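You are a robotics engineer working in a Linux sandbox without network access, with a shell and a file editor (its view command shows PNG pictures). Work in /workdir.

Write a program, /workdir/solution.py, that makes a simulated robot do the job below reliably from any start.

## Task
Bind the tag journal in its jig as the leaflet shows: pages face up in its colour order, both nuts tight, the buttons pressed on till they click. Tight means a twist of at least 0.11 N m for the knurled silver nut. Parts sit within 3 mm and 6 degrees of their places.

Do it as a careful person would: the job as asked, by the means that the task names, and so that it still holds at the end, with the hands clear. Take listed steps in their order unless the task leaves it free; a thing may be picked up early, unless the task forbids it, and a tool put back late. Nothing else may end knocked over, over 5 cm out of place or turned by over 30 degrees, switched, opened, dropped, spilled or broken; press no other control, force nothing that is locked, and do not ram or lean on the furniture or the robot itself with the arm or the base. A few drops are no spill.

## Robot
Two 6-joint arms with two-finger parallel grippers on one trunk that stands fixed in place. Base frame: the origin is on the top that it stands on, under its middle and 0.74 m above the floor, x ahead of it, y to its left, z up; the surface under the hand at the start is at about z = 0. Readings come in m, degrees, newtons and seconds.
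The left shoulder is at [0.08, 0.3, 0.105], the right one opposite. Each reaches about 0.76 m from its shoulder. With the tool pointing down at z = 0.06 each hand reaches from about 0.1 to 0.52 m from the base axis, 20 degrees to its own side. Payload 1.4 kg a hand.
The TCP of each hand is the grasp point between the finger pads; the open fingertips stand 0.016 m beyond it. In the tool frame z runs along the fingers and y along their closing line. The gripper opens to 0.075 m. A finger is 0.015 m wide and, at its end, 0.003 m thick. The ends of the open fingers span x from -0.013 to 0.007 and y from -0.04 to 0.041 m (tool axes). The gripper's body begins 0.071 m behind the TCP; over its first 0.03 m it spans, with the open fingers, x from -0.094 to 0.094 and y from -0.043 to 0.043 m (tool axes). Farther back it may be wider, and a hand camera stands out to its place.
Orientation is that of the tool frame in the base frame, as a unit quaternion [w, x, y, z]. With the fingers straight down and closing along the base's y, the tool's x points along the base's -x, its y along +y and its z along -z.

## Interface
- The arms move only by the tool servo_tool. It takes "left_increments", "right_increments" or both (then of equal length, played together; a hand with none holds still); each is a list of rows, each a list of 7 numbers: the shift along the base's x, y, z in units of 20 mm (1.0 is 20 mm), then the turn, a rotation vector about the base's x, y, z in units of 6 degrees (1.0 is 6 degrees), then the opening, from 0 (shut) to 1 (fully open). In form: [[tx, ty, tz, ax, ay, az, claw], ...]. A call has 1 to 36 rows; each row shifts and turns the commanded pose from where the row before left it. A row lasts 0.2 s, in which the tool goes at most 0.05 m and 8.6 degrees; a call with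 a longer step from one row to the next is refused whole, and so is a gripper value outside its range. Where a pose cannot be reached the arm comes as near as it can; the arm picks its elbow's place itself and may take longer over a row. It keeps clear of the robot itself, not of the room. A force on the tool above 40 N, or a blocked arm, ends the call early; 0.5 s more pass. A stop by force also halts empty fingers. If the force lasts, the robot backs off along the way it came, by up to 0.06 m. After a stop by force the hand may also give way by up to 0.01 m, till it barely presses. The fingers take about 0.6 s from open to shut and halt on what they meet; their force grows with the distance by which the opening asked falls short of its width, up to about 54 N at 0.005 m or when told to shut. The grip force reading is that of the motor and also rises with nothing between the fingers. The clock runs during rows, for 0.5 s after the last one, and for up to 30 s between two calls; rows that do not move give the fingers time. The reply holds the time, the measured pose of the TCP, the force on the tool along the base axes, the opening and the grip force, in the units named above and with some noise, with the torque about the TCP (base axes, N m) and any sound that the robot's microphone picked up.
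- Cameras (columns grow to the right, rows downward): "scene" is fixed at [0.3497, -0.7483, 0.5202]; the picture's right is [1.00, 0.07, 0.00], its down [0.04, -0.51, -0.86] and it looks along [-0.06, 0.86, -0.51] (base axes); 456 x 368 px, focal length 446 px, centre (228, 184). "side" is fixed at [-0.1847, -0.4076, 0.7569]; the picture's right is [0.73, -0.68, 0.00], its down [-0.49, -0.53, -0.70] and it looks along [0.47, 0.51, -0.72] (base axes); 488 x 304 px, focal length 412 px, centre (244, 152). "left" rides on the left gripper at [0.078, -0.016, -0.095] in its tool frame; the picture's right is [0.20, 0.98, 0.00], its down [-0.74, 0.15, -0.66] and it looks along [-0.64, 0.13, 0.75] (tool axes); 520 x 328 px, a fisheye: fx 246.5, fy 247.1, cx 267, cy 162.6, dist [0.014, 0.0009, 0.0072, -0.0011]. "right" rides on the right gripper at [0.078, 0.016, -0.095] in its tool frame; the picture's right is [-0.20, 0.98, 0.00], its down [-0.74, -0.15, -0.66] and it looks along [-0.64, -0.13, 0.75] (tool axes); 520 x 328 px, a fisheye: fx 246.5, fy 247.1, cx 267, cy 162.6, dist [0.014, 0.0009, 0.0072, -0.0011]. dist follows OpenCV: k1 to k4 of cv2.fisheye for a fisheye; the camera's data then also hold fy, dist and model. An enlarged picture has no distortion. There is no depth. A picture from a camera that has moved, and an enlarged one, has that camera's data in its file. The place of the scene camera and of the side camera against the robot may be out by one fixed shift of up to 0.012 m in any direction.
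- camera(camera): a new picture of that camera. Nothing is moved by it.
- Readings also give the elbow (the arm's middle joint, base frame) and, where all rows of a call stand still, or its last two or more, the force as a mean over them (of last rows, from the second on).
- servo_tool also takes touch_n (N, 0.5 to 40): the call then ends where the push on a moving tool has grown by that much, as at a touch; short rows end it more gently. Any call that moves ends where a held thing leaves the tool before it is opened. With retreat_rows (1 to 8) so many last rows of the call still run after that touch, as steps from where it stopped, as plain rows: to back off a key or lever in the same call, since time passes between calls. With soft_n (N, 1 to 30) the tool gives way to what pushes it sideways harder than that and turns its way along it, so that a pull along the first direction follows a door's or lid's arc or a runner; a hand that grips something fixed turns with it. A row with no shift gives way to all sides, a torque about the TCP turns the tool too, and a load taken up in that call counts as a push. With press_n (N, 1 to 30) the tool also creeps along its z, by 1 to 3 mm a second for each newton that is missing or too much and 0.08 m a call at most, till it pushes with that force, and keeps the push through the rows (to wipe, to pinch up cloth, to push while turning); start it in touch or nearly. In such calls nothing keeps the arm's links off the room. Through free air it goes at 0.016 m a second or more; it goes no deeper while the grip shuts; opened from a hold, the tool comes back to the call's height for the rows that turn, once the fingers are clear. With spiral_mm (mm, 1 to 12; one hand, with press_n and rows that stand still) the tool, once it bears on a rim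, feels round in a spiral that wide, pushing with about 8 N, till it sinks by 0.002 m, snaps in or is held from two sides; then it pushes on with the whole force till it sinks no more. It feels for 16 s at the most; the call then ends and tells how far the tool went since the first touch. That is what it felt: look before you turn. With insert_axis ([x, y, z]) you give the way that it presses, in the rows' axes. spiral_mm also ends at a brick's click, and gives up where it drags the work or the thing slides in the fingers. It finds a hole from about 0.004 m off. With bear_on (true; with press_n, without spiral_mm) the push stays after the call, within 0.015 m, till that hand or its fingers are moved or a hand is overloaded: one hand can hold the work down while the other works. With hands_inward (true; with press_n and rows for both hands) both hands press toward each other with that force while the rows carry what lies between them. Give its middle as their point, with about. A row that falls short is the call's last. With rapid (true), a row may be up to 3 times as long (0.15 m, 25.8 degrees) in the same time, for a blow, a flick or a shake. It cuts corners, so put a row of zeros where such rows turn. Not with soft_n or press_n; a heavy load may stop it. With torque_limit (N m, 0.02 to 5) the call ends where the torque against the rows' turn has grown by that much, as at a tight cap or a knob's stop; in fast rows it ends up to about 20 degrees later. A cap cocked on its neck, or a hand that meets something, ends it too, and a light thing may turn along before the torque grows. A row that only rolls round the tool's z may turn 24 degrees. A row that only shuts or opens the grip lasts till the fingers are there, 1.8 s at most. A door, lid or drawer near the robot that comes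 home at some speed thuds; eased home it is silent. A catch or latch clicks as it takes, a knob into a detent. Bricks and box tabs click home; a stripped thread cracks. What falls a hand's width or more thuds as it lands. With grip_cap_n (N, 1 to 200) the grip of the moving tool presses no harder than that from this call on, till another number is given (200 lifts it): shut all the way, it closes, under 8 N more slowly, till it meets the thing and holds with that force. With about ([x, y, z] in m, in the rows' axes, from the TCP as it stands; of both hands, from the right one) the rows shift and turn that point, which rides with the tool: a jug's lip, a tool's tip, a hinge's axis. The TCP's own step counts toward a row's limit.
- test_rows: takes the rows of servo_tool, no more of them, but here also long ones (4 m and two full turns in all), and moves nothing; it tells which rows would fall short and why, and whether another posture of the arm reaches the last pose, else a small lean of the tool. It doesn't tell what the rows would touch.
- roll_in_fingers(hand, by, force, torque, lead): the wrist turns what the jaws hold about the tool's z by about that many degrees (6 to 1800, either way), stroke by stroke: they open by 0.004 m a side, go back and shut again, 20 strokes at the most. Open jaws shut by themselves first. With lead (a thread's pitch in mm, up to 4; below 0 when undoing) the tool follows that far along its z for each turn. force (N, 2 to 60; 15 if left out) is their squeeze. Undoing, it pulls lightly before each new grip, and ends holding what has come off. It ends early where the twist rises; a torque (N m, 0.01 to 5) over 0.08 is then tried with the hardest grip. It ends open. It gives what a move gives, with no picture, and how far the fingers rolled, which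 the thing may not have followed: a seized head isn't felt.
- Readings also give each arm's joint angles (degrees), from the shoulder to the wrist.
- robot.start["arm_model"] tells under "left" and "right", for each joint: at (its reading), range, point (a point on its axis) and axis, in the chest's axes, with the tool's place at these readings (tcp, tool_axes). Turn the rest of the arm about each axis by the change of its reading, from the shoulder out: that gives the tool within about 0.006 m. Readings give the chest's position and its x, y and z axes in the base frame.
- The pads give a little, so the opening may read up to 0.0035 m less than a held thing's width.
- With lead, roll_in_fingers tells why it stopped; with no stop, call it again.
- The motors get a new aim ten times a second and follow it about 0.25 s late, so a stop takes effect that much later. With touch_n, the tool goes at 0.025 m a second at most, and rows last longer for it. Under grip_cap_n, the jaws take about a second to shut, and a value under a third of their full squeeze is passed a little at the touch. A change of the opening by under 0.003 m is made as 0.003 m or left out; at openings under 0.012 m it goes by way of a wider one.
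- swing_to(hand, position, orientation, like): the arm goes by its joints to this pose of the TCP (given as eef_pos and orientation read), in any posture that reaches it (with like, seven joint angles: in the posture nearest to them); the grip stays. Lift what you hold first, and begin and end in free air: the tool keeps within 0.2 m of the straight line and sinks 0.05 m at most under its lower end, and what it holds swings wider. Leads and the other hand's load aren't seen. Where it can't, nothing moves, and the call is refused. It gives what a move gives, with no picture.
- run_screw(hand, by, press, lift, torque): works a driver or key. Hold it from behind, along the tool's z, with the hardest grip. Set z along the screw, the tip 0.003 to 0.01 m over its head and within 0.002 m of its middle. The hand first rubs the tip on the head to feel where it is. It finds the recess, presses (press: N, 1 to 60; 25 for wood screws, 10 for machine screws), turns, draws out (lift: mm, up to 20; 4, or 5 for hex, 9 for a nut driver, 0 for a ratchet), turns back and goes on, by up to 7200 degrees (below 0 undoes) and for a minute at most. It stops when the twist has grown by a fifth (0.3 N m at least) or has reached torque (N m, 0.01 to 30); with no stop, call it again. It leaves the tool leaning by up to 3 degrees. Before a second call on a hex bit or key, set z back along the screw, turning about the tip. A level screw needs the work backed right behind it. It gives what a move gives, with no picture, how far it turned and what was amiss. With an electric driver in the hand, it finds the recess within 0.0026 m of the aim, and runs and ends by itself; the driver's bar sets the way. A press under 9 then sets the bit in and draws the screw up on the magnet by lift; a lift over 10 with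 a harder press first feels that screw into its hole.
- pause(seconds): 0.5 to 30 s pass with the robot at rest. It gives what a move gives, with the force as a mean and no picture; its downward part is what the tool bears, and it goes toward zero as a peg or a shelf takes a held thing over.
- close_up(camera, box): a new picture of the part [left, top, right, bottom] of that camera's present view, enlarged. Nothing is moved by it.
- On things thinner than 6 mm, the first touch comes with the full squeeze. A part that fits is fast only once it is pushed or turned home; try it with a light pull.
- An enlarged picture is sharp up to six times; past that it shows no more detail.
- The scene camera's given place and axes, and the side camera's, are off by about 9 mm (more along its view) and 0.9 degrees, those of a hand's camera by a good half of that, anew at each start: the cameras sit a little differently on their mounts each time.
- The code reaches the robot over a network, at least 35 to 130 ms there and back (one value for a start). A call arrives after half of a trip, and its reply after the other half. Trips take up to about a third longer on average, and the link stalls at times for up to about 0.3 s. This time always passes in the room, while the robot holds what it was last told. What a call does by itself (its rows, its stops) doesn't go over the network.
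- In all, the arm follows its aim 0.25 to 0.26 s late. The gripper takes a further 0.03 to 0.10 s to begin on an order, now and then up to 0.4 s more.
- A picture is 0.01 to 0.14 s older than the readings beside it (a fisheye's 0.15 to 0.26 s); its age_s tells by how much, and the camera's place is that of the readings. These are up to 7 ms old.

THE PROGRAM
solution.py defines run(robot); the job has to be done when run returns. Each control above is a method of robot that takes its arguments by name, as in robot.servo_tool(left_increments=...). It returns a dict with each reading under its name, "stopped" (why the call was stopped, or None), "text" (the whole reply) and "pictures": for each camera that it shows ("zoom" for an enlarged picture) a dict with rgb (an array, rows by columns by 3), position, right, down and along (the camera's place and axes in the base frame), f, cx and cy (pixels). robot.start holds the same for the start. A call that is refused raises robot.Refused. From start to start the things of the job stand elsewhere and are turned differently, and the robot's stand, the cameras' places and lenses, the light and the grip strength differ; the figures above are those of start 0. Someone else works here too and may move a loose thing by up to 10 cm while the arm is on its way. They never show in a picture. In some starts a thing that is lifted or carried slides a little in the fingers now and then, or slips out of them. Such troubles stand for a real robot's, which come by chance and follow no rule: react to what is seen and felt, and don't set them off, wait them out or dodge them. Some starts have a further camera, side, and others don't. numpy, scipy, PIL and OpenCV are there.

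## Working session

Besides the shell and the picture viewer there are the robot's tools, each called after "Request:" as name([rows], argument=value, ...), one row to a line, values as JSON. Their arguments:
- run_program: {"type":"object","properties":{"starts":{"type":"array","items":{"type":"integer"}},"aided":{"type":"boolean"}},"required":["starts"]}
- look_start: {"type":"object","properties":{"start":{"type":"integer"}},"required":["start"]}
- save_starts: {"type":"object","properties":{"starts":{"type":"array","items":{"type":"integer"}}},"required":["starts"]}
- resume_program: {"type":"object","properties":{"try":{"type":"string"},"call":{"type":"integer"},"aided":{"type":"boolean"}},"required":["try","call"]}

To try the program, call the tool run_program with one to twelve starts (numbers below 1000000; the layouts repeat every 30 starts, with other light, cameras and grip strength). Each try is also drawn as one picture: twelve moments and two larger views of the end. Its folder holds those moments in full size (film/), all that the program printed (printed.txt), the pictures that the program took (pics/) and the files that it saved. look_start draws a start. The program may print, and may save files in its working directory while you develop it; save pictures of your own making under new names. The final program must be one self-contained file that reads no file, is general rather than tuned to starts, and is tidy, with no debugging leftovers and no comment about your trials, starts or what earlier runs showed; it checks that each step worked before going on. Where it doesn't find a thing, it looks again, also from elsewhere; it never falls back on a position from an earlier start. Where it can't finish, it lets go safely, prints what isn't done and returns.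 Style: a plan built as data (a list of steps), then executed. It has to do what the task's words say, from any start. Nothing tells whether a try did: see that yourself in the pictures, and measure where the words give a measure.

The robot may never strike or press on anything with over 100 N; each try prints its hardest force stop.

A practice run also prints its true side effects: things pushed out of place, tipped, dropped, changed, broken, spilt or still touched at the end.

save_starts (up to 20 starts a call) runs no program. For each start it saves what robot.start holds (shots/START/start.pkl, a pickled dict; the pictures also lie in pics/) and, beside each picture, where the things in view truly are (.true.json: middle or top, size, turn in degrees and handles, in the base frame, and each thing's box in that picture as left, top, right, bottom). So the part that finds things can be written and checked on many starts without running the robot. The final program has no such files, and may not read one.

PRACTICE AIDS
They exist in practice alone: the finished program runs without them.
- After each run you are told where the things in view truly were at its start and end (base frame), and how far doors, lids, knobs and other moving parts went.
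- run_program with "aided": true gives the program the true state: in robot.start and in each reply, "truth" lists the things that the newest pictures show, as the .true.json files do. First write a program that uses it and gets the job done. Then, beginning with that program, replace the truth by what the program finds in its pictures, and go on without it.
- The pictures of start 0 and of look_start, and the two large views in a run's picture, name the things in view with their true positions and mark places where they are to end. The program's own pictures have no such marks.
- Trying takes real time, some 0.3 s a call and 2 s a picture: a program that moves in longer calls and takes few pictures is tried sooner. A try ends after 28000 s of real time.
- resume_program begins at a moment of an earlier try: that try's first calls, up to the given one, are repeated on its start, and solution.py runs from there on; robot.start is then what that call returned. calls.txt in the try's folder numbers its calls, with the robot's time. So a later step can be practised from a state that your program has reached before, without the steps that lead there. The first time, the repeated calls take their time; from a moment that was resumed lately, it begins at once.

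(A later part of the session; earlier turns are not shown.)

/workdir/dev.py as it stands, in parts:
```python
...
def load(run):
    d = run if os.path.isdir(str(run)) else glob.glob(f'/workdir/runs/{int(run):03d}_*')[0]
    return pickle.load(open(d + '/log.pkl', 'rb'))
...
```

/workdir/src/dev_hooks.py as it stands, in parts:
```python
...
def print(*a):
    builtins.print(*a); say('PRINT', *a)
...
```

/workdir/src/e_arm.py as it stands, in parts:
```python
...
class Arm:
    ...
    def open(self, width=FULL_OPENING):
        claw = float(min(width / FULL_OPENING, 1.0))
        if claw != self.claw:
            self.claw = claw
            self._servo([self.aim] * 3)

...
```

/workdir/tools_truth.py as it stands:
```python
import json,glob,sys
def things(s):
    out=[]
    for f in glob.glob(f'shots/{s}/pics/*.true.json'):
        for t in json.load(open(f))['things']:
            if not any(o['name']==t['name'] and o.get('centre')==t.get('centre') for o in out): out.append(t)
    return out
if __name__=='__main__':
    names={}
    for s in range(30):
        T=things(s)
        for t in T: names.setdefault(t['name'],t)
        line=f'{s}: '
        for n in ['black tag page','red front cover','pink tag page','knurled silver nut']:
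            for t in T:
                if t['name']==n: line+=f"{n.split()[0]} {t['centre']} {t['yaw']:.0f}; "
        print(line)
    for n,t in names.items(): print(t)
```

```bash
cd /workdir && cat src/h_job.py; cat src/dev_hooks.py src/test_small.py
```

```text
# ---------------------------------------------------------------- the job

PLATE_GRIP = 25                 # N
FLEX = 0.22 * MM                # by which the tool reads too low for each newton that it presses with
WRIST_FRICTION = 0.06           # N m
FIRMEST_PRESS = 34              # N, on a button
SNUG, TIGHT = (0.11, 1), (0.17, 2)      # a nut's twist (N m), and in how many strokes it has to be met
POST_SIDES = {"first": POST_Y * MM, "second": -POST_Y * MM}
AIMS = np.array([(0, 0, 0), (0, 0, 0), (1, 0, 0), (-1, 0, 0), (0, 1, 0), (0, -1, 0),
                 (1, 1, 0), (-1, -1, 0), (1, -1, 0), (-1, 1, 0)]) * 1.2 * MM


class Binder:
    """Carries out the steps of the plan. Each step raises Trouble unless it is seen or felt to have worked."""

    def __init__(self, robot):
        self.bench = Bench(robot)
        self.scout, self.planner = Scout(self.bench), Planner(self.bench)
        self.posts, self.stud = Thing("posts", POSTS), Thing("stud", STUD)
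        self.pile, self.nuts = 0.0, {}

    # -------- fetching

    def _take(self, thing, route):
        """Picks the thing up. False if it turns out to lie elsewhere than the route was made for."""
        bench, arm, planned = self.bench, route.arm, thing.pose

        def goal(height):
            if thing.round:
                return shifted(route.start, thing.middle - apply(planned, thing.shape.middle) + EZ * height)
            return raised(thing.pose @ inverse(planned) @ route.start, height)

        def still_there():
            if not bench.check(arm, thing):
                bench.forget(thing)
                return False
            return within(goal(0), route.start, 6 * MM, 8 * DEG) and thing.pose[:3, 2] @ planned[:3, 2] > np.cos(8 * DEG)

        arm.travel(goal(55 * MM))
        arm.open(route.opening)
        bench.look(arm)
        if not still_there():
            return False
        arm.glide(goal(np.ptp(thing.corners[:, 2]) + 8 * MM))
        if not still_there():
            return False
        arm.glide(goal(2 * MM), speed=2 * CREEP)
        if not still_there():
            return False
        arm.glide(goal(0), speed=CREEP)
        before = arm.tool
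        if not within(before, goal(0), 6 * MM, 6 * DEG):
            raise Trouble(f"the hand did not get to the {thing.name}")
        arm.grip(HARDEST_GRIP if thing.round else PLATE_GRIP)
        exact = route.rest is None or not thing.small
        if arm.span < 5 * MM or exact and not arm.grips(thing):
            raise Trouble(f"the fingers did not close on the {thing.name}")
        bench.hand_over(thing, arm)
        dragged = np.abs((inverse(before) @ arm.tool)[:3, 3])
        bench.unsettle(thing, spread(np.array([0.5, 1.5, 0.4]) * MM + dragged, 0.7 * DEG))
        arm.glide(raised(arm.tool, 28 * MM))
        if not bench.check(arm, thing) and exact:
            raise Trouble(f"the {thing.name} does not sit in the fingers as it should")
        return True

    def _release(self, arm):
        self.bench.hand_over(arm.held, None)
        arm.open(arm.span + 11 * MM)
        arm.glide(raised(arm.tool, 25 * MM))

    def _put_down(self, arm, rests):
        thing = arm.held
        T = next((T for rest in rests if (T := self.planner.letting_go(arm, rest)) is not None), None)
        if T is None:
            raise Trouble(f"there is nowhere to put the {thing.name} down")
        goal = T @ inverse(thing.local)
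        floor = arm.lowest(goal) + 0.5 * MM
        arm.travel(raised(goal, 20 * MM))
        self.bench.check(arm, thing)
        arm.glide(raised(goal, floor + 5 * MM - arm.lowest(goal)))
        arm.glide(raised(goal, floor - arm.lowest(goal)), speed=CREEP)
        self._release(arm)
        if tilt(thing.kind, thing.pose[:3, 2]) < 55:
            thing.local = nudged(thing.local, np.r_[0, 0, 0, righting(thing.pose[:3, 2])])
        if thing.pose[2, 2] < 0 and thing.kind in REVERSIBLE:
            thing.local = thing.local @ swung(thing.shape.middle, EY * np.pi)
        self.bench.unsettle(thing, MOVED[1])
        if not self.bench.check(arm, thing):
            self.bench.forget(thing)

    def _fetch(self, name, seat, lift):
        """Returns an arm that holds a part of that name and can bring it to the seat from that much higher."""
        for _ in range(8):
            thing = self.scout.find(name)
            route = self.planner.way(thing, seat, lift)
            try:
                if not self._take(thing, route):
                    continue
            except Trouble:
                self.planner.mishaps.append((route.start, MISHAP_COST))
                raise
            if route.rest is None:
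                return route.arm
            self._put_down(route.arm, [route.rest] + self.planner.rests(thing))
        raise Trouble(f"the {name} could not be taken")

    # -------- setting a part on posts or on a stud

    def _sight(self, arm, pins, thing):
        """Measures the jig, the pins and the thing that goes on them in one picture."""
        bench, jig = self.bench, self.bench.jig
        if pins is self.posts:
            scene = apply(jig.pose, np.array(block((-20, 23), (-42, 42), (0, POST_HEIGHT))) * MM)
        else:
            scene = apply(pins.pose, np.array(block((-20, 20), (-28, 28), [0])) * MM)
        near_end = thing.corners[thing.shape.corners[:, 0] > -20 * MM]
        picture = bench.zoom(arm, np.vstack([scene, near_end, apply(thing.pose, -8 * MM * EX)]))
        if thing.fitted:
            bench.observe(arm, picture, thing, [spread(np.array([0.15, 0.15, 0.3]) * MM, 0.2 * DEG)])
        elif not bench.observe(arm, picture, thing, MOVED) and not bench.check(arm, thing):
            raise Trouble(f"the {thing.name} has shifted in the fingers")
        if pins is self.posts:
            bench.observe(arm, picture, jig, share=0.05)
        else:
            bench.observe(arm, picture, bench.named("red cover")[0])
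        bench.observe(arm, picture, pins, share=0.12 if pins is self.posts else 0.6)

    def _sinks(self, arm, goal):
        """Lowers the part past the pins' tips, where it is at the goal, and tells whether it went on."""
        idle = arm.thrust
        for _ in range(7):
            arm.push(goal, 2.5 * MM)
            force = arm.thrust - idle
            if goal[2, 3] - arm.tool[2, 3] - FLEX * max(force, 0) > 3.5 * MM:
                return True
            if force > 9:
                break
        return False

    def _slip_on(self, arm, pins, seat, tips):
        """Starts the held part on the pins. Seat and the tips' height are in the pins' frame.

        Returns the part's pose on its seat, turned as suits the arm.
        """
        thing, rise = arm.held, tips - seat[2, 3]
        T = self.planner.placing(arm, thing, inverse(thing.local), pins.pose @ seat, rise + 10 * MM)[1]
        if T is None:
            raise Trouble(f"the {thing.name} sits awkwardly in the fingers")
        seat, clicks = inverse(pins.pose) @ T, arm.clicks

        def goal(height, shift=0.0):
            return shifted(pins.pose @ raised(seat, rise + height) @ inverse(thing.local), shift)

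        if thing.round:
            aside = -unit(goal(0)[:3, 0] * (1, 1, 0)) * thing.kind.width * 0.7
        else:
            aside = -pins.pose[:3, 0] * (30 if goal(0)[:3, 0] @ pins.pose[:3, 0] > 0 else 50) * MM
        arm.travel(goal(14 * MM, aside))
        for aim in AIMS:
            self._sight(arm, pins, thing)
            for height in (9, 5, 3):
                arm.glide(goal(height * MM, aim), speed=SLOW if height == 9 else CREEP)
                self._sight(arm, pins, thing)
            if self._sinks(arm, goal(0, aim)) or arm.clicks > clicks:
                return seat
            arm.glide(goal(10 * MM, aim), goal(12 * MM, aside))
            self.bench.unsettle(pins, spread(np.array([0.4, 0.4, 0]) * MM, np.array([0, 0, 0.4]) * DEG))
        raise Trouble(f"the {thing.name} does not go on")

    def _lower(self, arm, seat):
        """Takes a plate down the posts to just above its seat.

        Where it catches on the step at the foot of their thread, it is lifted a little and tried again.
        """
        def goal(height, shift=0.0):
            return shifted(raised(seat, height - self.pile) @ inverse(arm.held.local), shift)

        for aim in np.vstack([AIMS / 2, AIMS[::-1]]):
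            arm.follow([goal((THREAD_FOOT - 5.5) * MM, aim)], 2 * SLOW)
            if arm.tool[2, 3] < goal(max((THREAD_FOOT - 2) * MM, self.pile + 2 * MM))[2, 3]:
                break
            arm.glide(goal((THREAD_FOOT + 5) * MM))
        else:
            raise Trouble(f"the {arm.held.name} sticks on the posts")
        arm.follow([arm.above(goal(self.pile + 1.5 * MM), seat[2, 3] + MM)], 4 * CREEP)

    def _expect_posts(self):
        play = spread(np.array([0.5, 0.5, 0.1]) * MM, np.array([0.1, 0.1, 0.5]) * DEG)
        self.bench.attach(self.posts, self.bench.jig, np.eye(4), play)

    def _confirm(self, arm, thing, pins, seat):
        """Makes sure that a part that has been let go lies on its seat."""
        allowed = (3.5 * MM, 12 * DEG) if thing.round else (2 * MM, 4 * DEG)
        for _ in range(2):
            self.bench.attach(thing, pins, seat, spread(0.8 * MM, 1 * DEG))
            if self.bench.check(arm, thing) and within(pins.pose @ seat, thing.pose, *allowed):
                return
            arm.glide(raised(arm.tool, 25 * MM))
        self.bench.forget(thing)
        raise Trouble(f"the {thing.name} is not seen in its place")

    # -------- the steps

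    def survey(self):
        self.scout.survey()

    def thread(self, name):
        self._expect_posts()
        seat, tips = pose(EZ * self.pile), POST_HEIGHT * MM
        thing = self.scout.find(name)
        if any(within(self.posts.pose @ seat @ T, thing.pose, 3 * MM, 4 * DEG) for T in symmetries(thing.kind)):
            thing.fitted = True
        else:
            arm = self._fetch(name, raised(self.posts.pose @ seat, 3 * MM), tips - self.pile + 10 * MM)
            thing = arm.held
            seat = raised(self._slip_on(arm, self.posts, raised(seat, 3 * MM), tips), -3 * MM)
            self._lower(arm, self.posts.pose @ seat)
            self._release(arm)
            self._confirm(arm, thing, self.posts, seat)
        self.pile += thing.kind.height

    def set_nut(self, side):
        self._expect_posts()
        seat = pose((0, POST_SIDES[side], (POST_HEIGHT - 6) * MM))
        arm = self._fetch("nut", self.posts.pose @ seat, 20 * MM)
        nut = arm.held
        self._slip_on(arm, self.posts, seat, POST_HEIGHT * MM)
        self._release(arm)
        self._confirm(arm, nut, self.posts, seat)
        self.nuts[side] = nut

    def _stroke(self, place):
        """The arm that can roll farthest at a place, and the headings of its clockwise stroke."""
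        strokes = []
        for arm in self.bench.arms:
            headings = arm.easy_heading(place) + np.arange(104, -105, -8) * DEG
            runs = itertools.groupby(headings, lambda heading: arm.slack(pose(place, hand_down(heading))) > 8 * DEG)
            strokes += [(arm, list(run)) for reachable, run in runs if reachable]
        if not strokes:
            raise Trouble("no arm can turn the nut")
        return max(strokes, key=lambda stroke: len(stroke[1]) - np.linalg.norm(place - stroke[0].chain.points[0]))

    def tighten(self, side, twist, strokes):
        nut, opening = self.nuts[side], NUT.width + 13 * MM
        self._expect_posts()
        self.bench.attach(nut, self.posts, pose((0, POST_SIDES[side], self.pile + MM)),
                          spread(np.array([0.2, 0.2, 1.5]) * MM, DEG))
        height = self.posts.pose[2, 3] + self.pile + 20 * MM
        arm, headings = self._stroke(np.r_[nut.middle[:2], height])

        def goal(heading):
            return pose((*nut.middle[:2], height), hand_down(heading))

        self.bench.make_way_for(arm)
        arm.travel(raised(goal(headings[0]), 22 * MM))
        arm.open(opening)
        self._sight(arm, self.posts, nut)
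        arm.glide(goal(headings[0]), speed=3 * CREEP)
        for _ in range(int(4500 * DEG / (headings[0] - headings[-1]))):
            self._sight(arm, self.posts, nut)
            arm.glide(goal(headings[0]), speed=CREEP)
            arm.grip(HARDEST_GRIP)
            if not arm.grips(nut):
                raise Trouble("the fingers did not close on the nut")
            as_gripped = pose(((inverse(goal(headings[0])) @ arm.tool)[0, 3], 0, 1.5 * MM))
            turned = arm.follow([goal(heading) @ as_gripped for heading in headings], torque_limit=twist)
            strokes -= not turned or arm.twist > twist + WRIST_FRICTION
            arm.open(opening)
            if strokes == 0:
                arm.glide(raised(arm.tool, 25 * MM))
                return
            self._sight(arm, self.posts, nut)
            here = np.argmin([np.linalg.norm(between(goal(heading), arm.tool)[3:]) for heading in headings])
            arm.glide(*[goal(heading) for heading in headings[here::-1]])
        raise Trouble("the nut does not get tight")

    def press_on(self, name):
        bench, cover = self.bench, self.bench.named("red cover")[0]
        bench.unsettle(cover, spread(np.array([0.5, 0.5, 0.3]) * MM, np.array([0.2, 0.2, 1.5]) * DEG))
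        bench.attach(self.stud, cover, pose((STUD_X[name] * MM, 0, COVER.height)), spread(np.array([0.5, 0.5, 0.1]) * MM, 0))
        arm = self._fetch(name, self.stud.pose, 20 * MM)
        button, clicks = arm.held, arm.clicks
        seat = self._slip_on(arm, self.stud, np.eye(4), STUD_HEIGHT * MM)
        home = self.stud.pose @ seat @ inverse(button.local)
        for _ in range(16):
            if arm.clicks > clicks or arm.thrust > FIRMEST_PRESS:
                break
            arm.push(home, 2 * MM)
        arm.follow([home], 3 * CREEP)
        if arm.clicks == clicks:
            raise Trouble(f"the {name} did not click")
        self._release(arm)
        bench.attach(button, self.stud, seat, MOVED[0])

    # -------- when something goes wrong

    def free_hands(self):
        """Puts down what a hand holds, notes what it has lost, and lifts both hands clear."""
        for arm in self.bench.arms:
            if arm.lost_hold:
                self.bench.forget(arm.held)
            if arm.held:
                self._put_down(arm, self.planner.rests(arm.held))
            elif arm.claw == 0:
                arm.open(arm.reading("opening") + 10 * MM)
            arm.travel(arm.above(arm.tool, CLEAR_HEIGHT))

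    def withdraw(self):
        self.free_hands()
        for arm in self.bench.arms:
            self.bench.park(arm)
            arm.open()

    def achieves(self, step):
        for attempt in range(5):
            try:
                if attempt:
                    self.free_hands()
                step.action(self, *step.arguments)
                return True
            except Trouble as trouble:
                print(f"{step.title}: {trouble}")
        return False


Step = namedtuple("Step", "title action arguments", defaults=[()])
PAGE_ORDER = ["black", "pink", "cream", "teal", "yellow", "purple"]
LAYERS = [name for colour in PAGE_ORDER for name in (f"{colour} page", "spacer")] + ["red cover", "brass bar"]
PLAN = ([Step("find the parts", Binder.survey)]
        + [Step(f"thread the {name} on the posts", Binder.thread, [name]) for name in LAYERS]
        + [Step("set on the first nut", Binder.set_nut, ["first"]),
           Step("run the first nut down", Binder.tighten, ["first", *SNUG]),
           Step("set on the second nut", Binder.set_nut, ["second"]),
           Step("tighten the second nut", Binder.tighten, ["second", *TIGHT]),
           Step("tighten the first nut", Binder.tighten, ["first", *TIGHT])]
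        + [Step(f"press on the {name}", Binder.press_on, [name]) for name in STUD_X])
LAST_STEP = Step("take the hands away", Binder.withdraw)


def run(robot):
    binder = Binder(robot)
    undone = list(itertools.dropwhile(binder.achieves, PLAN))
    if not binder.achieves(LAST_STEP):
        undone.append(LAST_STEP)
    print("Not done: " + "; ".join(step.title for step in undone) if undone else "The journal is bound.")

# dev only: tracing by wrapping
import traceback, builtins
np.set_printoptions(suppress=True, linewidth=200, precision=1, floatmode='fixed')
DEV = dict(rec=None, fits=[], lines=[], last=None, sur=[])
def say(*a):
    DEV['lines'].append(f"[{len(DEV['rec'].log)-1}] " + ' '.join(map(str, a)))
def print(*a):
    builtins.print(*a); say('PRINT', *a)
def mmdeg(s): return np.asarray(s) / np.repeat([MM, DEG], 3)
def wrap(cls, name, after=None, before=None):
    if not hasattr(cls, name): return
    f = getattr(cls, name)
    def g(self, *a, **k):
        pre = before(self, *a, **k) if before else None
        try: r = f(self, *a, **k)
        except Trouble as e:
            say('TROUBLE in', name, e); raise
        if after: after(self, r, pre, *a, **k)
        return r
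    setattr(cls, name, g)
def _fit(v, s, pre, shape, start, cov):
    DEV['fits'].append(s)
    if s is not None and (v.picture.dist is None or s.quality > .7):
        sm, _ = v._visible(shape, s.pose)
        DEV['rec'].note(px=v.project(apply(s.pose, sm[:, :3])).astype(np.float16), sure=sm[:, 7] > 0, q=s.quality)
wrap(View, 'fit', _fit)
def _sur(b, r, pre, slopes, res, noise):
    if len(res) == 6: DEV['sur'].append(round(r))
wrap(Belief, 'surprise', _sur)
TRUE = {'spacer': 'spacer', 'nut': 'nut', 'red cover': 'red front', 'brass bar': 'brass'}
def true_of(thing, reply=None):
    r = reply or DEV['rec'].log[-1][2]; key = TRUE.get(thing.name, thing.name.replace(' page', ' tag'))
    c = [t for t in r.get('truth', []) if key in t['name']]
    if not c: return ''
    t = min(c, key=lambda t: np.linalg.norm(t['centre'] - thing.middle))
    return f"T{np.round((t['centre'] - thing.middle) / MM).astype(int).tolist()} y{t['yaw']:.0f} t{t['tilt']:.0f}".replace(', ', ',')
def _pre(b, arm, picture, thing, *a, **k):
    DEV['fits'], DEV['sur'] = [], []; return thing.pose
def _obs(b, r, pre, arm, picture, thing, *a, **k):
    F = [s for s in DEV['fits'] if s]
    if r is not None or picture.dist is None:
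        s = max(F, key=lambda s: s.quality) if F else None
        say('   obs' if picture.dist is None else '     wide', arm.side[0], thing.name, r, *(('q' + '/'.join(f'{s.quality*100:.0f}' for s in F), f'sh{s.share:.2f} chi' + '/'.join(map(str, DEV['sur'])), mmdeg(between(pre, s.pose)), 'at', thing.local[:3, 3] / MM, 'L' * int(thing.levelled), true_of(thing)) if s else ()))
wrap(Bench, 'observe', _obs, _pre)
def _id(b, r, pre, arm, attempts):
    DEV['rec'].log[-1][2]['camera'] = arm.geometry.camera; DEV['rec'].log[-1][2]['guess'] = attempts[0][0][0][1]
    say('  identify', b.bench.things[-1].name if r else None, attempts[0][0][0][1][:3, 3] / MM, sorted([round(float(n['q']), 2) for n in DEV['rec'].log[-1][2].get('notes', [])])[::-1][:3], true_of(b.bench.things[-1]) if r else '')
wrap(Scout, '_identify', _id)
def _servo(a, r, pre, path, **k):
    extra = [l[:90] for l in a.reply['text'].split('\n') if not l.startswith(('left_', 'right_', 'chest', 'time_s', 'left joints allow', 'right joints allow', 'truth'))]
    say('   servo', a.side[0], len(path), *k.values(), 'tool', a.tool[:3, 3] / MM, 'lag', between(a.aim, a.geometry.read)[:3] / MM, 'F', np.round(a.reply.get(a.side + '_mean force', a.reading('force'))).astype(int), 'Mz', a.reading('moment')[2], 'op', round(a.reading('opening') / MM, 1), a.reading('finger_force'), *extra)
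wrap(Arm, '_servo', _servo)
wrap(Planner, 'way', lambda p, r, pre, thing, *a: say(' WAY', thing.name, thing.middle / MM, thing.pose[:3, 2] * 57, r.arm.side, 'cost', round(r.cost), 'z', r.start[:3, 2] * 57, 'x', r.start[:2, 0], 'op', round(r.opening / MM), '' if r.rest is None else ('REST', r.rest[:3, 3] / MM)))
wrap(Arm, 'clears_body', lambda a, r, pre, goal: DEV['rec'].log[-1][0] == 'test_rows' and say(' TEST', r, round(a._room(goal) / MM), DEV['rec'].log[-1][2]['text'][:130]))
wrap(Binder, '_sinks', lambda b, r, pre, arm, goal: say(' SINKS', arm.held.name, r, 'from', pre, 'to', between(goal, arm.tool)[:3] / MM), lambda b, arm, goal: between(goal, arm.tool)[:3] / MM)
wrap(Binder, '_confirm', lambda b, r, pre, arm, thing, pins, seat: say(' SEATED', thing.name, mmdeg(between(pins.pose @ seat, thing.pose))))
wrap(Binder, 'achieves', lambda b, r, pre, step: r and step in PLAN and snapshot(b, (1 + [id(s) for s in PLAN].index(id(step)), step.title)), lambda b, step: say('STEP', step.title))
def dev_run(robot, body):
    rec = DEV['rec'] = Recorder(robot, jpeg=True); t0 = time.process_time()
    try: body(rec)
    except Exception: print(traceback.format_exc()[-700:])
    finally:
        say('cpu', round(time.process_time() - t0)); rec.dump(); open('trace.txt', 'w').write('\n'.join(DEV['lines']) + '\n')
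import sys, types, io, base64, zlib
def _module():
    sys.modules.setdefault(__name__, types.ModuleType(__name__)).__dict__.update(globals())
class _Pk(pickle.Pickler):
    def persistent_id(self, o): return 'robot' if isinstance(o, Recorder) else None
class _Un(pickle.Unpickler):
    def persistent_load(self, p): return DEV['rec']
    def find_class(self, m, n): return globals()[n] if isinstance(globals().get(n), type) and globals()[n].__module__ == __name__ else super().find_class(m, n)
def snapshot(b, tag=''):
    _module(); f = io.BytesIO()
    for arm in b.bench.arms: arm.reply = {k: v for k, v in arm.reply.items() if k != 'pictures'}; arm.lens.rgb = None
    _Pk(f).dump(b); n = len(DEV['rec'].log) - 1 + DEV.get('base', 0)
    DEV.setdefault('states', {})[n] = (tag, zlib.compress(f.getvalue())); pickle.dump(DEV['states'], open('states.pkl', 'wb'))
    say('STATE', n, tag)
def restore():
    DEV['base'] = STATE_CALL
    b = _Un(io.BytesIO(zlib.decompress(base64.b64decode(STATE)))).load()
    for t in b.bench.things:
        t.shape = FRAME if t.name == 'jig' else t.kind.shape
    b.posts.shape, b.stud.shape = POSTS, STUD
    return b
_run = run
def _resume(robot):
    b = restore(); undone = list(itertools.dropwhile(b.achieves, PLAN[STATE_STEP:STATE_END]))
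    b.achieves(LAST_STEP); print('undone', [s.title for s in undone])
def run(robot): dev_run(robot, _resume if 'STATE' in globals() else _run)

def _small(robot):
    b = Binder(robot); B = b.bench
    def fetch(b, name, seat):
        arm = b._fetch(name, B.jig.pose @ pose(seat), 20 * MM); th = arm.held
        c, T = b.planner.placing(arm, th, inverse(th.local), B.jig.pose @ pose(seat), 16 * MM)
        say('FETCHED', name, c, round(slant(inverse(th.local))))
        b._put_down(arm, b.planner.rests(th))
        (th if th in B.things else b.scout.find(name)).fitted = True
    def tour(b):
        for arm, place in itertools.product(B.arms[::-1], FURTHER_LOOKS):
            B.make_way_for(arm)
            with suppress(Trouble): arm.travel(lookout(arm, *place))
            arm.open()
    for st in [PLAN[0]] + [Step('fetch ' + n, fetch, [n, s]) for n, s in (('nut', (0, .018, .044)), ('nut', (0, -.018, .044)), ('teal button', (-.056, 0, .037)), ('cream button', (-.093, 0, .037)))] + [Step('tour', tour), LAST_STEP]:
        if not b.achieves(st): print('FAILED', st.title); b.achieves(Step('free', Binder.free_hands))
def run(robot): dev_run(robot, _small)
```

```bash
cd /workdir && ./tr.py 028:71 -g 'identify|STEP|PRINT' -w 150 | head -70; python3 - <<'E'
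import json,glob
for f in sorted(glob.glob('shots/11/pics/*.true.json'))[:4]:
    for t in json.load(open(f)) if isinstance(json.load(open(f)),list) else json.load(open(f)).get('things',[]):
        if 'button' in t['name']: print(f,t)
E
```

```text
[0] STEP find the parts
[4] identify teal page [341.2 246.9 9.5] [0.93, 0.92] T[-2,1,7] y-90 t0
[5] identify black page [246.4 249.7 10.1] [0.93, 0.93] T[-2,-1,7] y-90 t0
[6] identify yellow page [336.7 100.0 12.3] [0.93, 0.93] T[2,1,7] y-90 t0
[7] identify purple page [435.0 245.2 11.2] [0.94, 0.94] T[-1,4,7] y-90 t0
[8] identify None [112.4 267.4 6.5] [0.66, 0.65, 0.63] 
[11] identify cream page [427.7 99.9 11.8] [0.93, 0.93] T[3,0,9] y-90 t0
[12] identify spacer [230.8 81.4 10.5] [1.0, 1.0, 1.0] T[2,-2,5] y-90 t0
[13] identify None [251.8 26.5 6.5] [0.74, 0.73, 0.73] 
[14] identify None [245.8 -11.5 6.5] [0.78, 0.75, 0.72] 
[17] identify jig [343.7 -64.6 9.5] [0.92, 0.92] 
[18] identify spacer [230.8 26.6 15.3] [1.0, 1.0, 1.0] T[2,-3,0] y-90 t0
[19] identify spacer [230.5 -30.3 13.9] [1.0, 1.0, 1.0] T[2,-3,0] y-90 t0
[20] identify nut [170.6 -37.1 6.5] [0.95, 0.95, 0.28] T[2,-3,1] y-25 t0
[21] identify None [220.6 -123.1 6.5] [0.86, 0.8, 0.61] 
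[24] identify spacer [229.7 -92.9 12.9] [0.96, 0.96, 0.96] T[6,2,1] y-90 t0
[27] identify None [183.0 276.2 6.5] [0.66, 0.61, 0.59] 
[28] identify None [101.0 350.2 6.5] [0.72, 0.64, 0.62] 
[32] identify pink page [331.2 -242.7 17.1] [1.0, 1.0] T[7,1,0] y-90 t0
[33] identify red cover [427.0 -242.3 15.6] [0.99, 0.99] T[7,1,3] y-90 t0
[34] identify None [225.5 -279.7 15.0] [1.0, 1.0] 
[35] identify spacer [226.0 -199.4 14.3] [0.97, 0.97, 0.97] T[6,0,0] y-90 t0
[36] identify None [248.5 -279.1 6.5] [0.72, 0.66, 0.65] 
[37] identify None [200.5 -279.1 6.5] [0.7, 0.67, 0.67] 
[40] identify spacer [224.9 -144.6 14.0] [1.0, 1.0, 1.0] T[7,1,0] y-90 t0
[45] identify brass bar [227.4 -283.5 13.6] [1.0, 1.0] T[8,1,0] y-90 t0
[48] identify None [467.1 -442.9 6.5] [0.72, 0.72, 0.72] 
[51] identify nut [240.6 -493.3 6.5] [1.0, 1.0, 0.22] T[10,1,1] y34 t0
[54] identify cream button [299.6 -499.1 7.0] [0.98, 0.97, 0.96] 
[57] identify None [466.3 -442.8 7.0] [0.71, 0.7, 0.69] 
[60] identify None [470.7 -445.2 7.0] [0.7, 0.69, 0.67] 
[61] identify None [520.7 -319.2 7.0] [0.73, 0.73, 0.59] 
[64] identify None [531.6 -210.4 7.0] [0.63, 0.61, 0.6] 
[65] identify None [523.6 -320.4 7.0] [0.77, 0.76, 0.74] 
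[76] identify None [156.1 -289.0 7.0] [0.65, 0.55, 0.52] 
[81] identify None [174.7 -513.4 7.0] [0.76, 0.66, 0.65] 
[88] identify None [167.7 517.6 7.0] [0.72, 0.7, 0.65] 
[97] identify None [525.2 95.2 7.0] [0.74, 0.68, 0.64] 
[100] identify None [524.5 88.7 7.0] [0.8, 0.75, 0.68] 
[107] identify None [176.4 272.7 7.0] [0.64, 0.64, 0.58] 
[108] identify None [16.4 18.7 7.0] [0.56, 0.45, 0.44] 
[115] identify None [44.8 336.4 7.0] [0.48, 0.45, 0.45] 
[115] STEP fetch nut
[136] STEP fetch nut
[157] STEP fetch teal button
[163] identify None [307.7 251.5 7.0] [0.75, 0.73, 0.68] 
[164] identify None [317.7 141.5 7.0] [0.71, 0.7, 0.67] 
[165] identify None [409.7 247.5 7.0] [0.68, 0.66, 0.6] 
[166] identify None [419.7 205.5 7.0] [0.63, 0.63, 0.61] 
[167] identify None [353.7 171.5 7.0] [0.7, 0.55, 0.52] 
[168] identify None [351.7 141.5 7.0] [0.69, 0.67, 0.66] 
[169] identify None [355.7 247.5 7.0] [0.76, 0.75, 0.69] 
[170] identify None [315.7 173.5 7.0] [0.66, 0.64, 0.6] 
[173] identify None [409.1 98.3 7.0] [0.74, 0.64, 0.56] 
[174] identify None [311.1 98.3 7.0] [0.78, 0.78, 0.59] 
[175] identify None [355.1 96.3 7.0] [0.78, 0.69, 0.68] 
[176] identify None [455.1 96.3 7.0] [0.78, 0.7, 0.63] 
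[177] identify None [317.1 -9.7 7.0] [0.75, 0.68, 0.66] 
[178] identify None [453.1 178.3 7.0] [0.63, 0.61, 0.6] 
[179] identify None [251.1 78.3 7.0] [0.71, 0.65, 0.61] 
[180] identify None [415.1 180.3 7.0] [0.78, 0.69, 0.65] 
[183] identify None [318.3 -6.6 7.0] [0.78, 0.65, 0.64] 
[184] identify None [316.3 27.4 7.0] [0.77, 0.66, 0.59] 
[185] identify None [250.3 -36.6 7.0] [0.72, 0.67, 0.66] 
[186] identify None [422.3 59.4 7.0] [0.73, 0.72, 0.71] 
[187] identify None [250.3 21.4 7.0] [0.7, 0.67, 0.65] 
[188] identify None [354.3 25.4 7.0] [0.69, 0.67, 0.67] 
[189] identify None [198.3 -34.6 7.0] [0.71, 0.66, 0.62] 
[190] identify None [252.3 -144.6 7.0] [0.72, 0.69, 0.67] 
[193] identify None [262.7 183.2 7.0] [0.72, 0.69, 0.67] Traceback (most recent call last):
  File "/workdir/./tr.py", line 15, in <module>
    if m and (not rng or any(int(t.split('..')[0])<=int(m[1])<=int(t.split('..')[1]) for t in rng)) and re.search(g,l): print(l[:W])
                                                                                                                        ~~~~~^^^^^^^
BrokenPipeError: [Errno 32] Broken pipe
```

```bash
cd /workdir && cat off42.py lib.py; ls runs/028_start71 runs/028_start71/film | head -40
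```

```text
# offline: recognition on the zooms of a run near a place: off42.py RUNDIR name x y z
from lib import *
import time
d,name=sys.argv[1:3]; c=np.array(list(map(float,sys.argv[3:6]))); L=load(d); kind=PARTS[name].kind; ims=[]
for i,e in enumerate(L):
    if 'guess' in e[2] and np.linalg.norm(apply(e[2]['guess'],kind.shape.middle)[:2]-c[:2])<.025 and len(ims)<10:
        v=View(Picture(pic(e)),e[2]['camera'],[]); T=e[2]['guess']; t0=time.time()
        if kind.shape.symmetry==0: A=small_attempts([kind],apply(T,kind.shape.middle),v.eye,.05)
        else: A=[([(kind,T)],spread(np.array([3,3,7])*MM,np.array([7,7,3])*DEG)),(tipped([(kind,T)],22,45,75),deepened(spread(4*MM,10*DEG),T[:3,3]-v.eye,.05))]
        r=recognise(v,A,[name]); im=v.picture.rgb.copy()
        if r:
            for u in v.project(apply(r[1],v._visible(kind.shape,r[1])[0][:,:3])): cv2.circle(im,tuple(map(int,u)),1,(255,0,0),-1)
        print(i,r and ((apply(r[1],kind.shape.middle)/MM).round(),r[1][:3,2].round(2),v.fit(kind.shape,r[1],MOVED[0]).quality.round(2)),f'{time.time()-t0:.1f}s'); ims.append(label(cv2.resize(im,None,fx=.7,fy=.7),str(i)))
sheet(ims,5)
# offline access to the solution's parts
import glob
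from dev import *
from tools_truth import things as true_things
for f in sorted(glob.glob('/workdir/src/[a-h]_*.py')): exec(compile(open(f).read(), f, 'exec'))
def start_of(s): return pickle.load(open(f'/workdir/shots/{s}/start.pkl','rb'))
def chains(s):
    st=start_of(s); return {k:Chain(st['arm_model'][k],np.array(st['chest position'])) for k in('left','right')}
import io, zlib
class _Un(pickle.Unpickler):
    def persistent_load(self, p): return None
    def find_class(self, m, n): return globals()[n] if n in ('Binder','Bench','Arm','Thing','Shape','Belief','Geometry','Chain','Picture','Hands','Scout','Planner') else super().find_class(m, n)
def state(run, call=None):
    d = run if os.path.isdir(str(run)) else glob.glob(f'/workdir/runs/{int(run):03d}_*')[0]
    S = pickle.load(open(d + '/states.pkl', 'rb')); return _Un(io.BytesIO(zlib.decompress(S[call or max(S)][1]))).load()
def view_of(b, entry):
    arm = b.bench.arms[entry[1]['camera'] == 'right']; p = Picture(pic(entry))
    arm.geometry.follow(p.read @ inverse(arm.geometry.drawn_mount)); return View(p, arm.geometry.camera, [])
def ortho(v, x0, x1, y0, y1, z, k=2):
    X, Y = np.meshgrid(np.arange(x0, x1, 1 / k), np.arange(y1, y0, -1 / k)); im = sampled(v.picture.rgb, v.project(np.dstack([X, Y, X * 0 + z]) * MM)).copy()
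    for x in range(x0, x1, 20):
        for y in range(y1, y0, -20): cv2.circle(im, (int((x - x0) * k), int((y1 - y) * k)), 1, (0, 0, 255), -1)
    return im
runs/028_start71:
calls.txt
film
film.png
log.pkl
pics
printed.txt
solution.py
states.pkl
trace.txt

runs/028_start71/film:
00_0s.png
01_83s.png
02_207s.png
03_336s.png
04_527s.png
05_819s.png
06_1260s.png
07_1563s.png
08_1931s.png
09_2388s.png
10_3261s.png
11_3693s.png
```

```bash
cd /workdir && ./show.py 028:71 47 48 50 53 56 57 -raw -c 3 && ls shots/11/pics
```

```text
000_left.json
000_left.png
000_left.true.json
000_right.json
000_right.png
000_right.true.json
000_scene.json
000_scene.png
000_scene.true.json
000_side.json
000_side.png
000_side.true.json
```

View /workdir/pics/m.png

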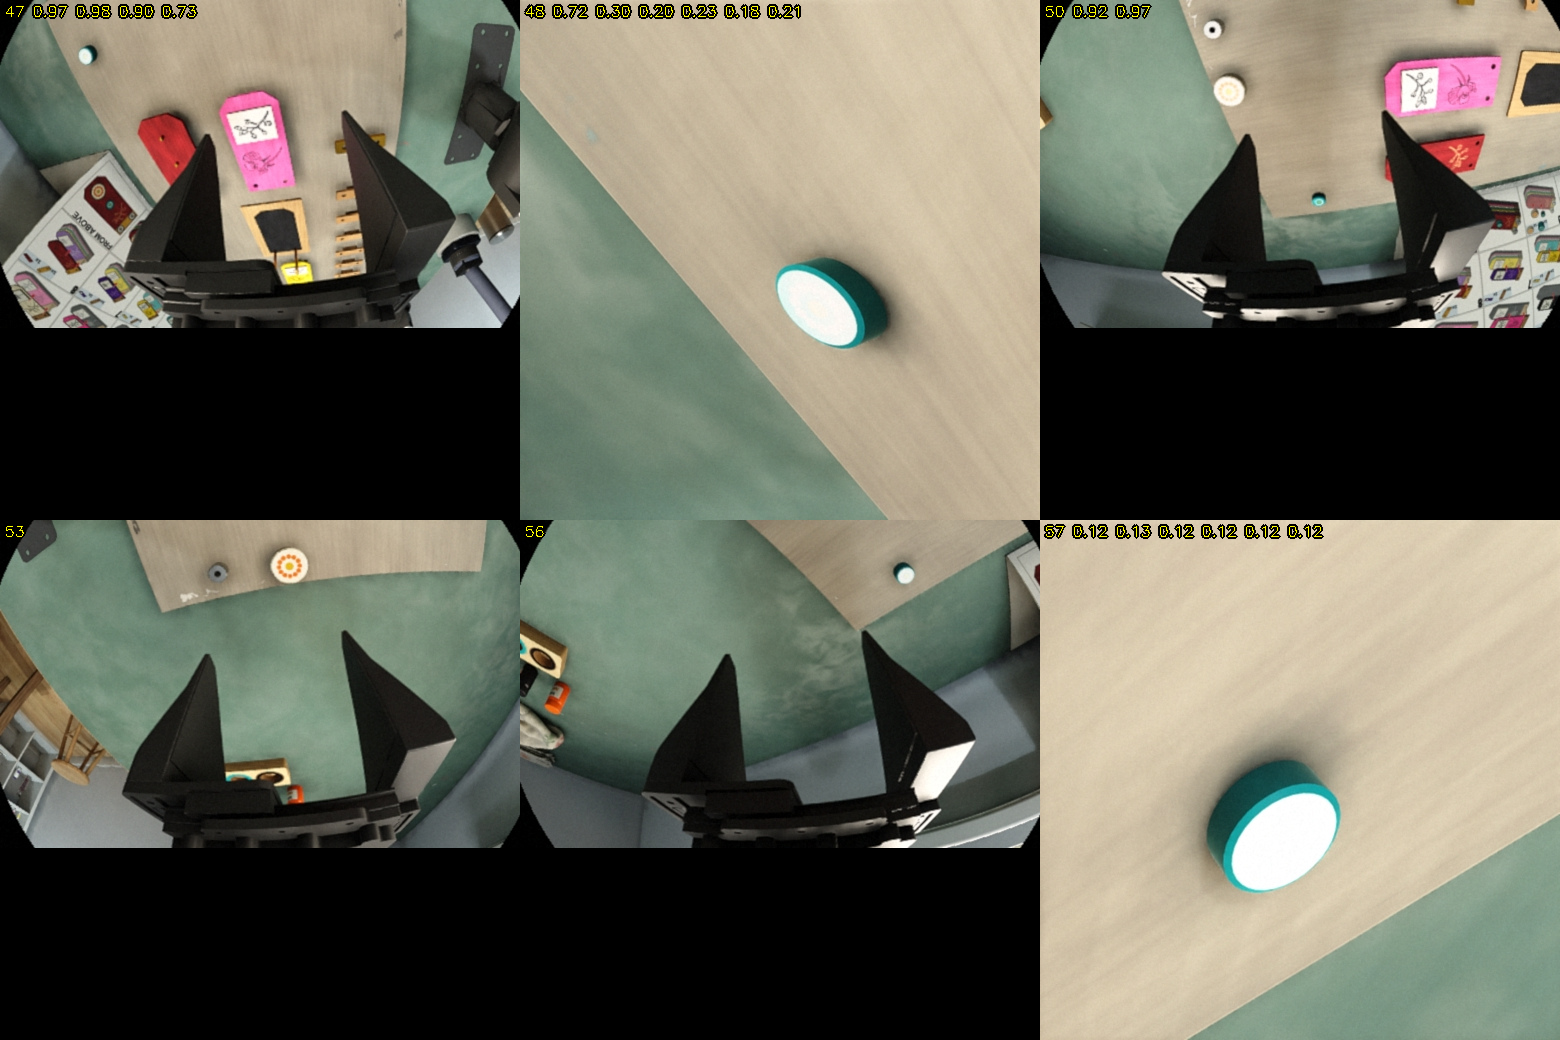

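```bash
cd /workdir && cat off31.py; ./tr.py 028:70 0..146 -g 'identify [a-z]|STEP|PRINT' -w 150; ./show.py 028:70 3 9 -c 2 -best
```

```text
# offline: small-part recognition on the 008 recordings
from lib import *
import time
def cases(starts):
  for st in starts:
    L=load(f'runs/008_start{st}'); 
    for i,e in enumerate(L):
        if e[0]=='camera':
            p=Picture(pic(e)); v=View(p,p.read,[]); spots=None; truth=e[2]['truth']
        elif e[0]=='close_up':
            if spots is None: spots=v.small_candidates(.012)
            z=Picture(pic(e)); vz=View(z,z.read,[])
            T=[t for t in truth if 'nut' in t['name'] or 'button' in t['name']]
            t=min(T,key=lambda t:np.linalg.norm(vz.project(np.array(t['centre']))-z.size/2))
            near=[s for s in spots if np.linalg.norm(s-t['centre'])<.03]
            yield st,i,vz,t,(min(near,key=lambda s:np.linalg.norm(s-t['centre'])) if near else None)
if __name__=='__main__':
  ims=[]; n=ok=0
  for st,i,vz,t,spot in cases(map(int,sys.argv[1:])):
    n+=1; t0=time.time()
    r=spot is not None and recognise(vz,small_attempts([NUT,SMALL_BUTTON,LARGE_BUTTON],spot,vz.eye,.03),['nut','teal button','cream button'])
    tilt=np.degrees(np.arccos(abs(r[1][2,2]))) if r else -1
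    good=r and r[0].split()[0] in t['name'] and abs(tilt-t['tilt'])<12
    ok+=bool(good)
    if not good or t['tilt']>5:
        im=vz.picture.rgb.copy()
        if spot is not None: cv2.drawMarker(im,tuple(map(int,vz.project(spot))),(255,0,0))
        if r:
            for u in vz.project(apply(r[1],vz._visible(PARTS[r[0]].kind.shape,r[1])[0][:,:3])): cv2.circle(im,tuple(map(int,u)),2,(0,255,0),-1)
        ims.append(label(cv2.resize(im[60:-60,60:-60],(220,220),interpolation=cv2.INTER_AREA),f"{st}:{i} t{t['tilt']} {tilt:.0f} q{vz.fit(PARTS[r[0]].kind.shape,r[1],MOVED[0]).quality if r else 0:.2f}"))
  print(ok,n); sheet(ims,7)
[0] STEP find the parts
[4] identify teal page [343.4 242.2 15.9] [0.92, 0.92] T[-6,6,1] y-90 t0
[5] identify black page [248.9 241.2 10.9] [0.93, 0.93] T[-7,7,5] y-90 t0
[6] identify purple page [440.3 242.4 18.2] [0.96, 0.96] T[-6,5,-4] y-90 t0
[9] identify brass bar [346.4 89.9 14.6] [0.77, 0.77, 0.76] T[-112,-374,0] y-90 t0
[15] identify yellow page [326.2 98.4 9.1] [0.94, 0.94] T[11,0,9] y-90 t0
[25] identify jig [337.7 -70.5 1.9] [0.94, 0.94] 
[26] identify cream page [421.8 97.9 15.9] [0.95, 0.94] T[11,0,0] y-90 t0
[28] identify spacer [222.3 -34.2 15.7] [1.0, 1.0] T[10,1,0] y-90 t0
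[35] identify spacer [219.7 -92.9 13.4] [0.95, 0.95] T[15,1,1] y-90 t0
[48] identify red cover [417.5 -241.5 16.4] [0.99, 0.99] T[16,-1,3] y-90 t0
[50] identify spacer [217.3 -197.8 15.1] [0.95, 0.93] T[14,-1,0] y-90 t0
[62] identify spacer [216.4 79.3 15.5] [1.0, 1.0] T[16,2,0] y-90 t0
[75] identify pink page [326.6 -240.9 16.1] [0.93, 0.93] T[12,0,0] y-90 t0
[76] identify nut [257.9 -404.2 6.5] [0.94, 0.93, 0.2] T[11,-1,3] y-125 t0
[80] identify nut [244.6 -457.4 6.5] [0.91, 0.91, 0.2] T[9,-1,2] y-164 t0
[84] identify cream button [324.8 -525.8 7.0] [0.99, 0.99, 0.99] 
[88] identify teal button [399.8 -477.3 7.0] [0.79, 0.78, 0.77] 
[135] identify spacer [221.7 20.9 14.5] [0.99, 0.99] T[12,1,0] y-90 t0
[146] STEP fetch nut
```

View /workdir/pics/m.png

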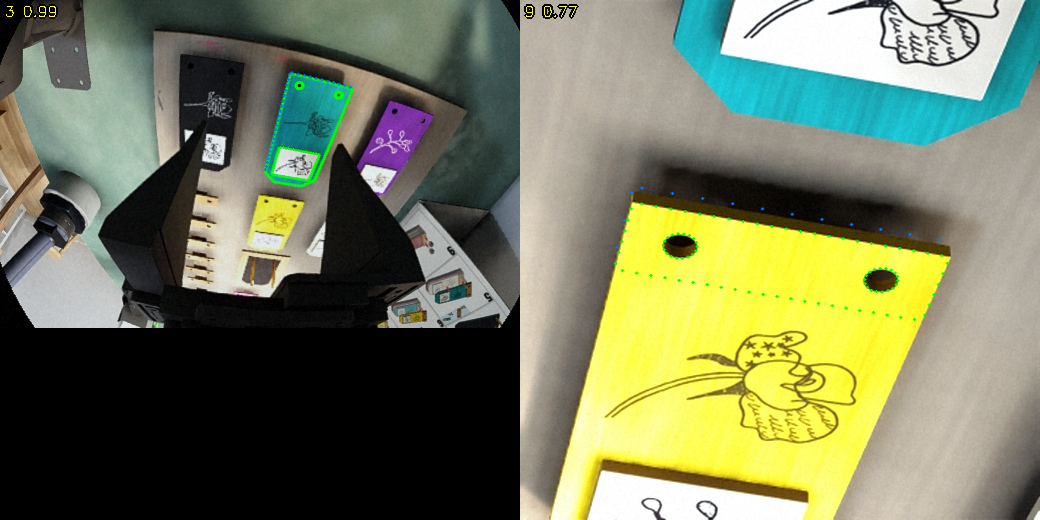

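```bash
cd /workdir && ./tr.py 028:70 0..146 -g 'identify None.*\[(0\.9|1\.0|0\.8)' -w 150; ./show.py 028:70 14 16 17 24 27 29 -c 3 -best
```

```text
[7] identify None [345.8 91.5 15.3] [1.0] 
[11] identify None [248.6 118.7 6.5] [0.8, 0.78, 0.77] 
[16] identify None [417.0 101.1 12.0] [0.98] 
[17] identify None [222.6 80.1 11.1] [0.98] 
[21] identify None [237.8 25.2 6.5] [0.81, 0.81, 0.67] 
[27] identify None [222.0 22.4 16.6] [0.99] 
[29] identify None [220.1 -125.8 6.5] [0.83, 0.69, 0.68] 
[30] identify None [218.1 -95.8 6.5] [0.94, 0.75, 0.74] 
[34] identify None [220.0 20.5 13.4] [0.88] 
[45] identify None [321.6 -241.8 18.1] [1.0] 
[47] identify None [321.6 -241.7 16.3] [1.0] 
[49] identify None [216.9 -278.1 15.9] [1.0] 
[57] identify None [215.3 -145.2 15.1] [1.0] 
[61] identify None [216.2 22.1 16.3] [1.0] 
[66] identify None [223.9 -145.8 13.8] [0.93] 
[67] identify None [222.6 24.1 14.1] [0.99] 
[68] identify None [225.8 -285.5 13.2] [0.95] 
[93] identify None [218.4 -279.4 13.6] [1.0] 
[96] identify None [219.5 -281.7 14.6] [0.89] 
[101] identify None [223.4 -143.6 14.6] [0.99] 
[102] identify None [224.4 -281.3 15.6] [1.0] 
[105] identify None [224.3 -143.5 14.1] [0.96] 
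[106] identify None [224.0 28.3 12.8] [0.89] 
[109] identify None [228.0 -281.7 13.5] [0.99] 
```

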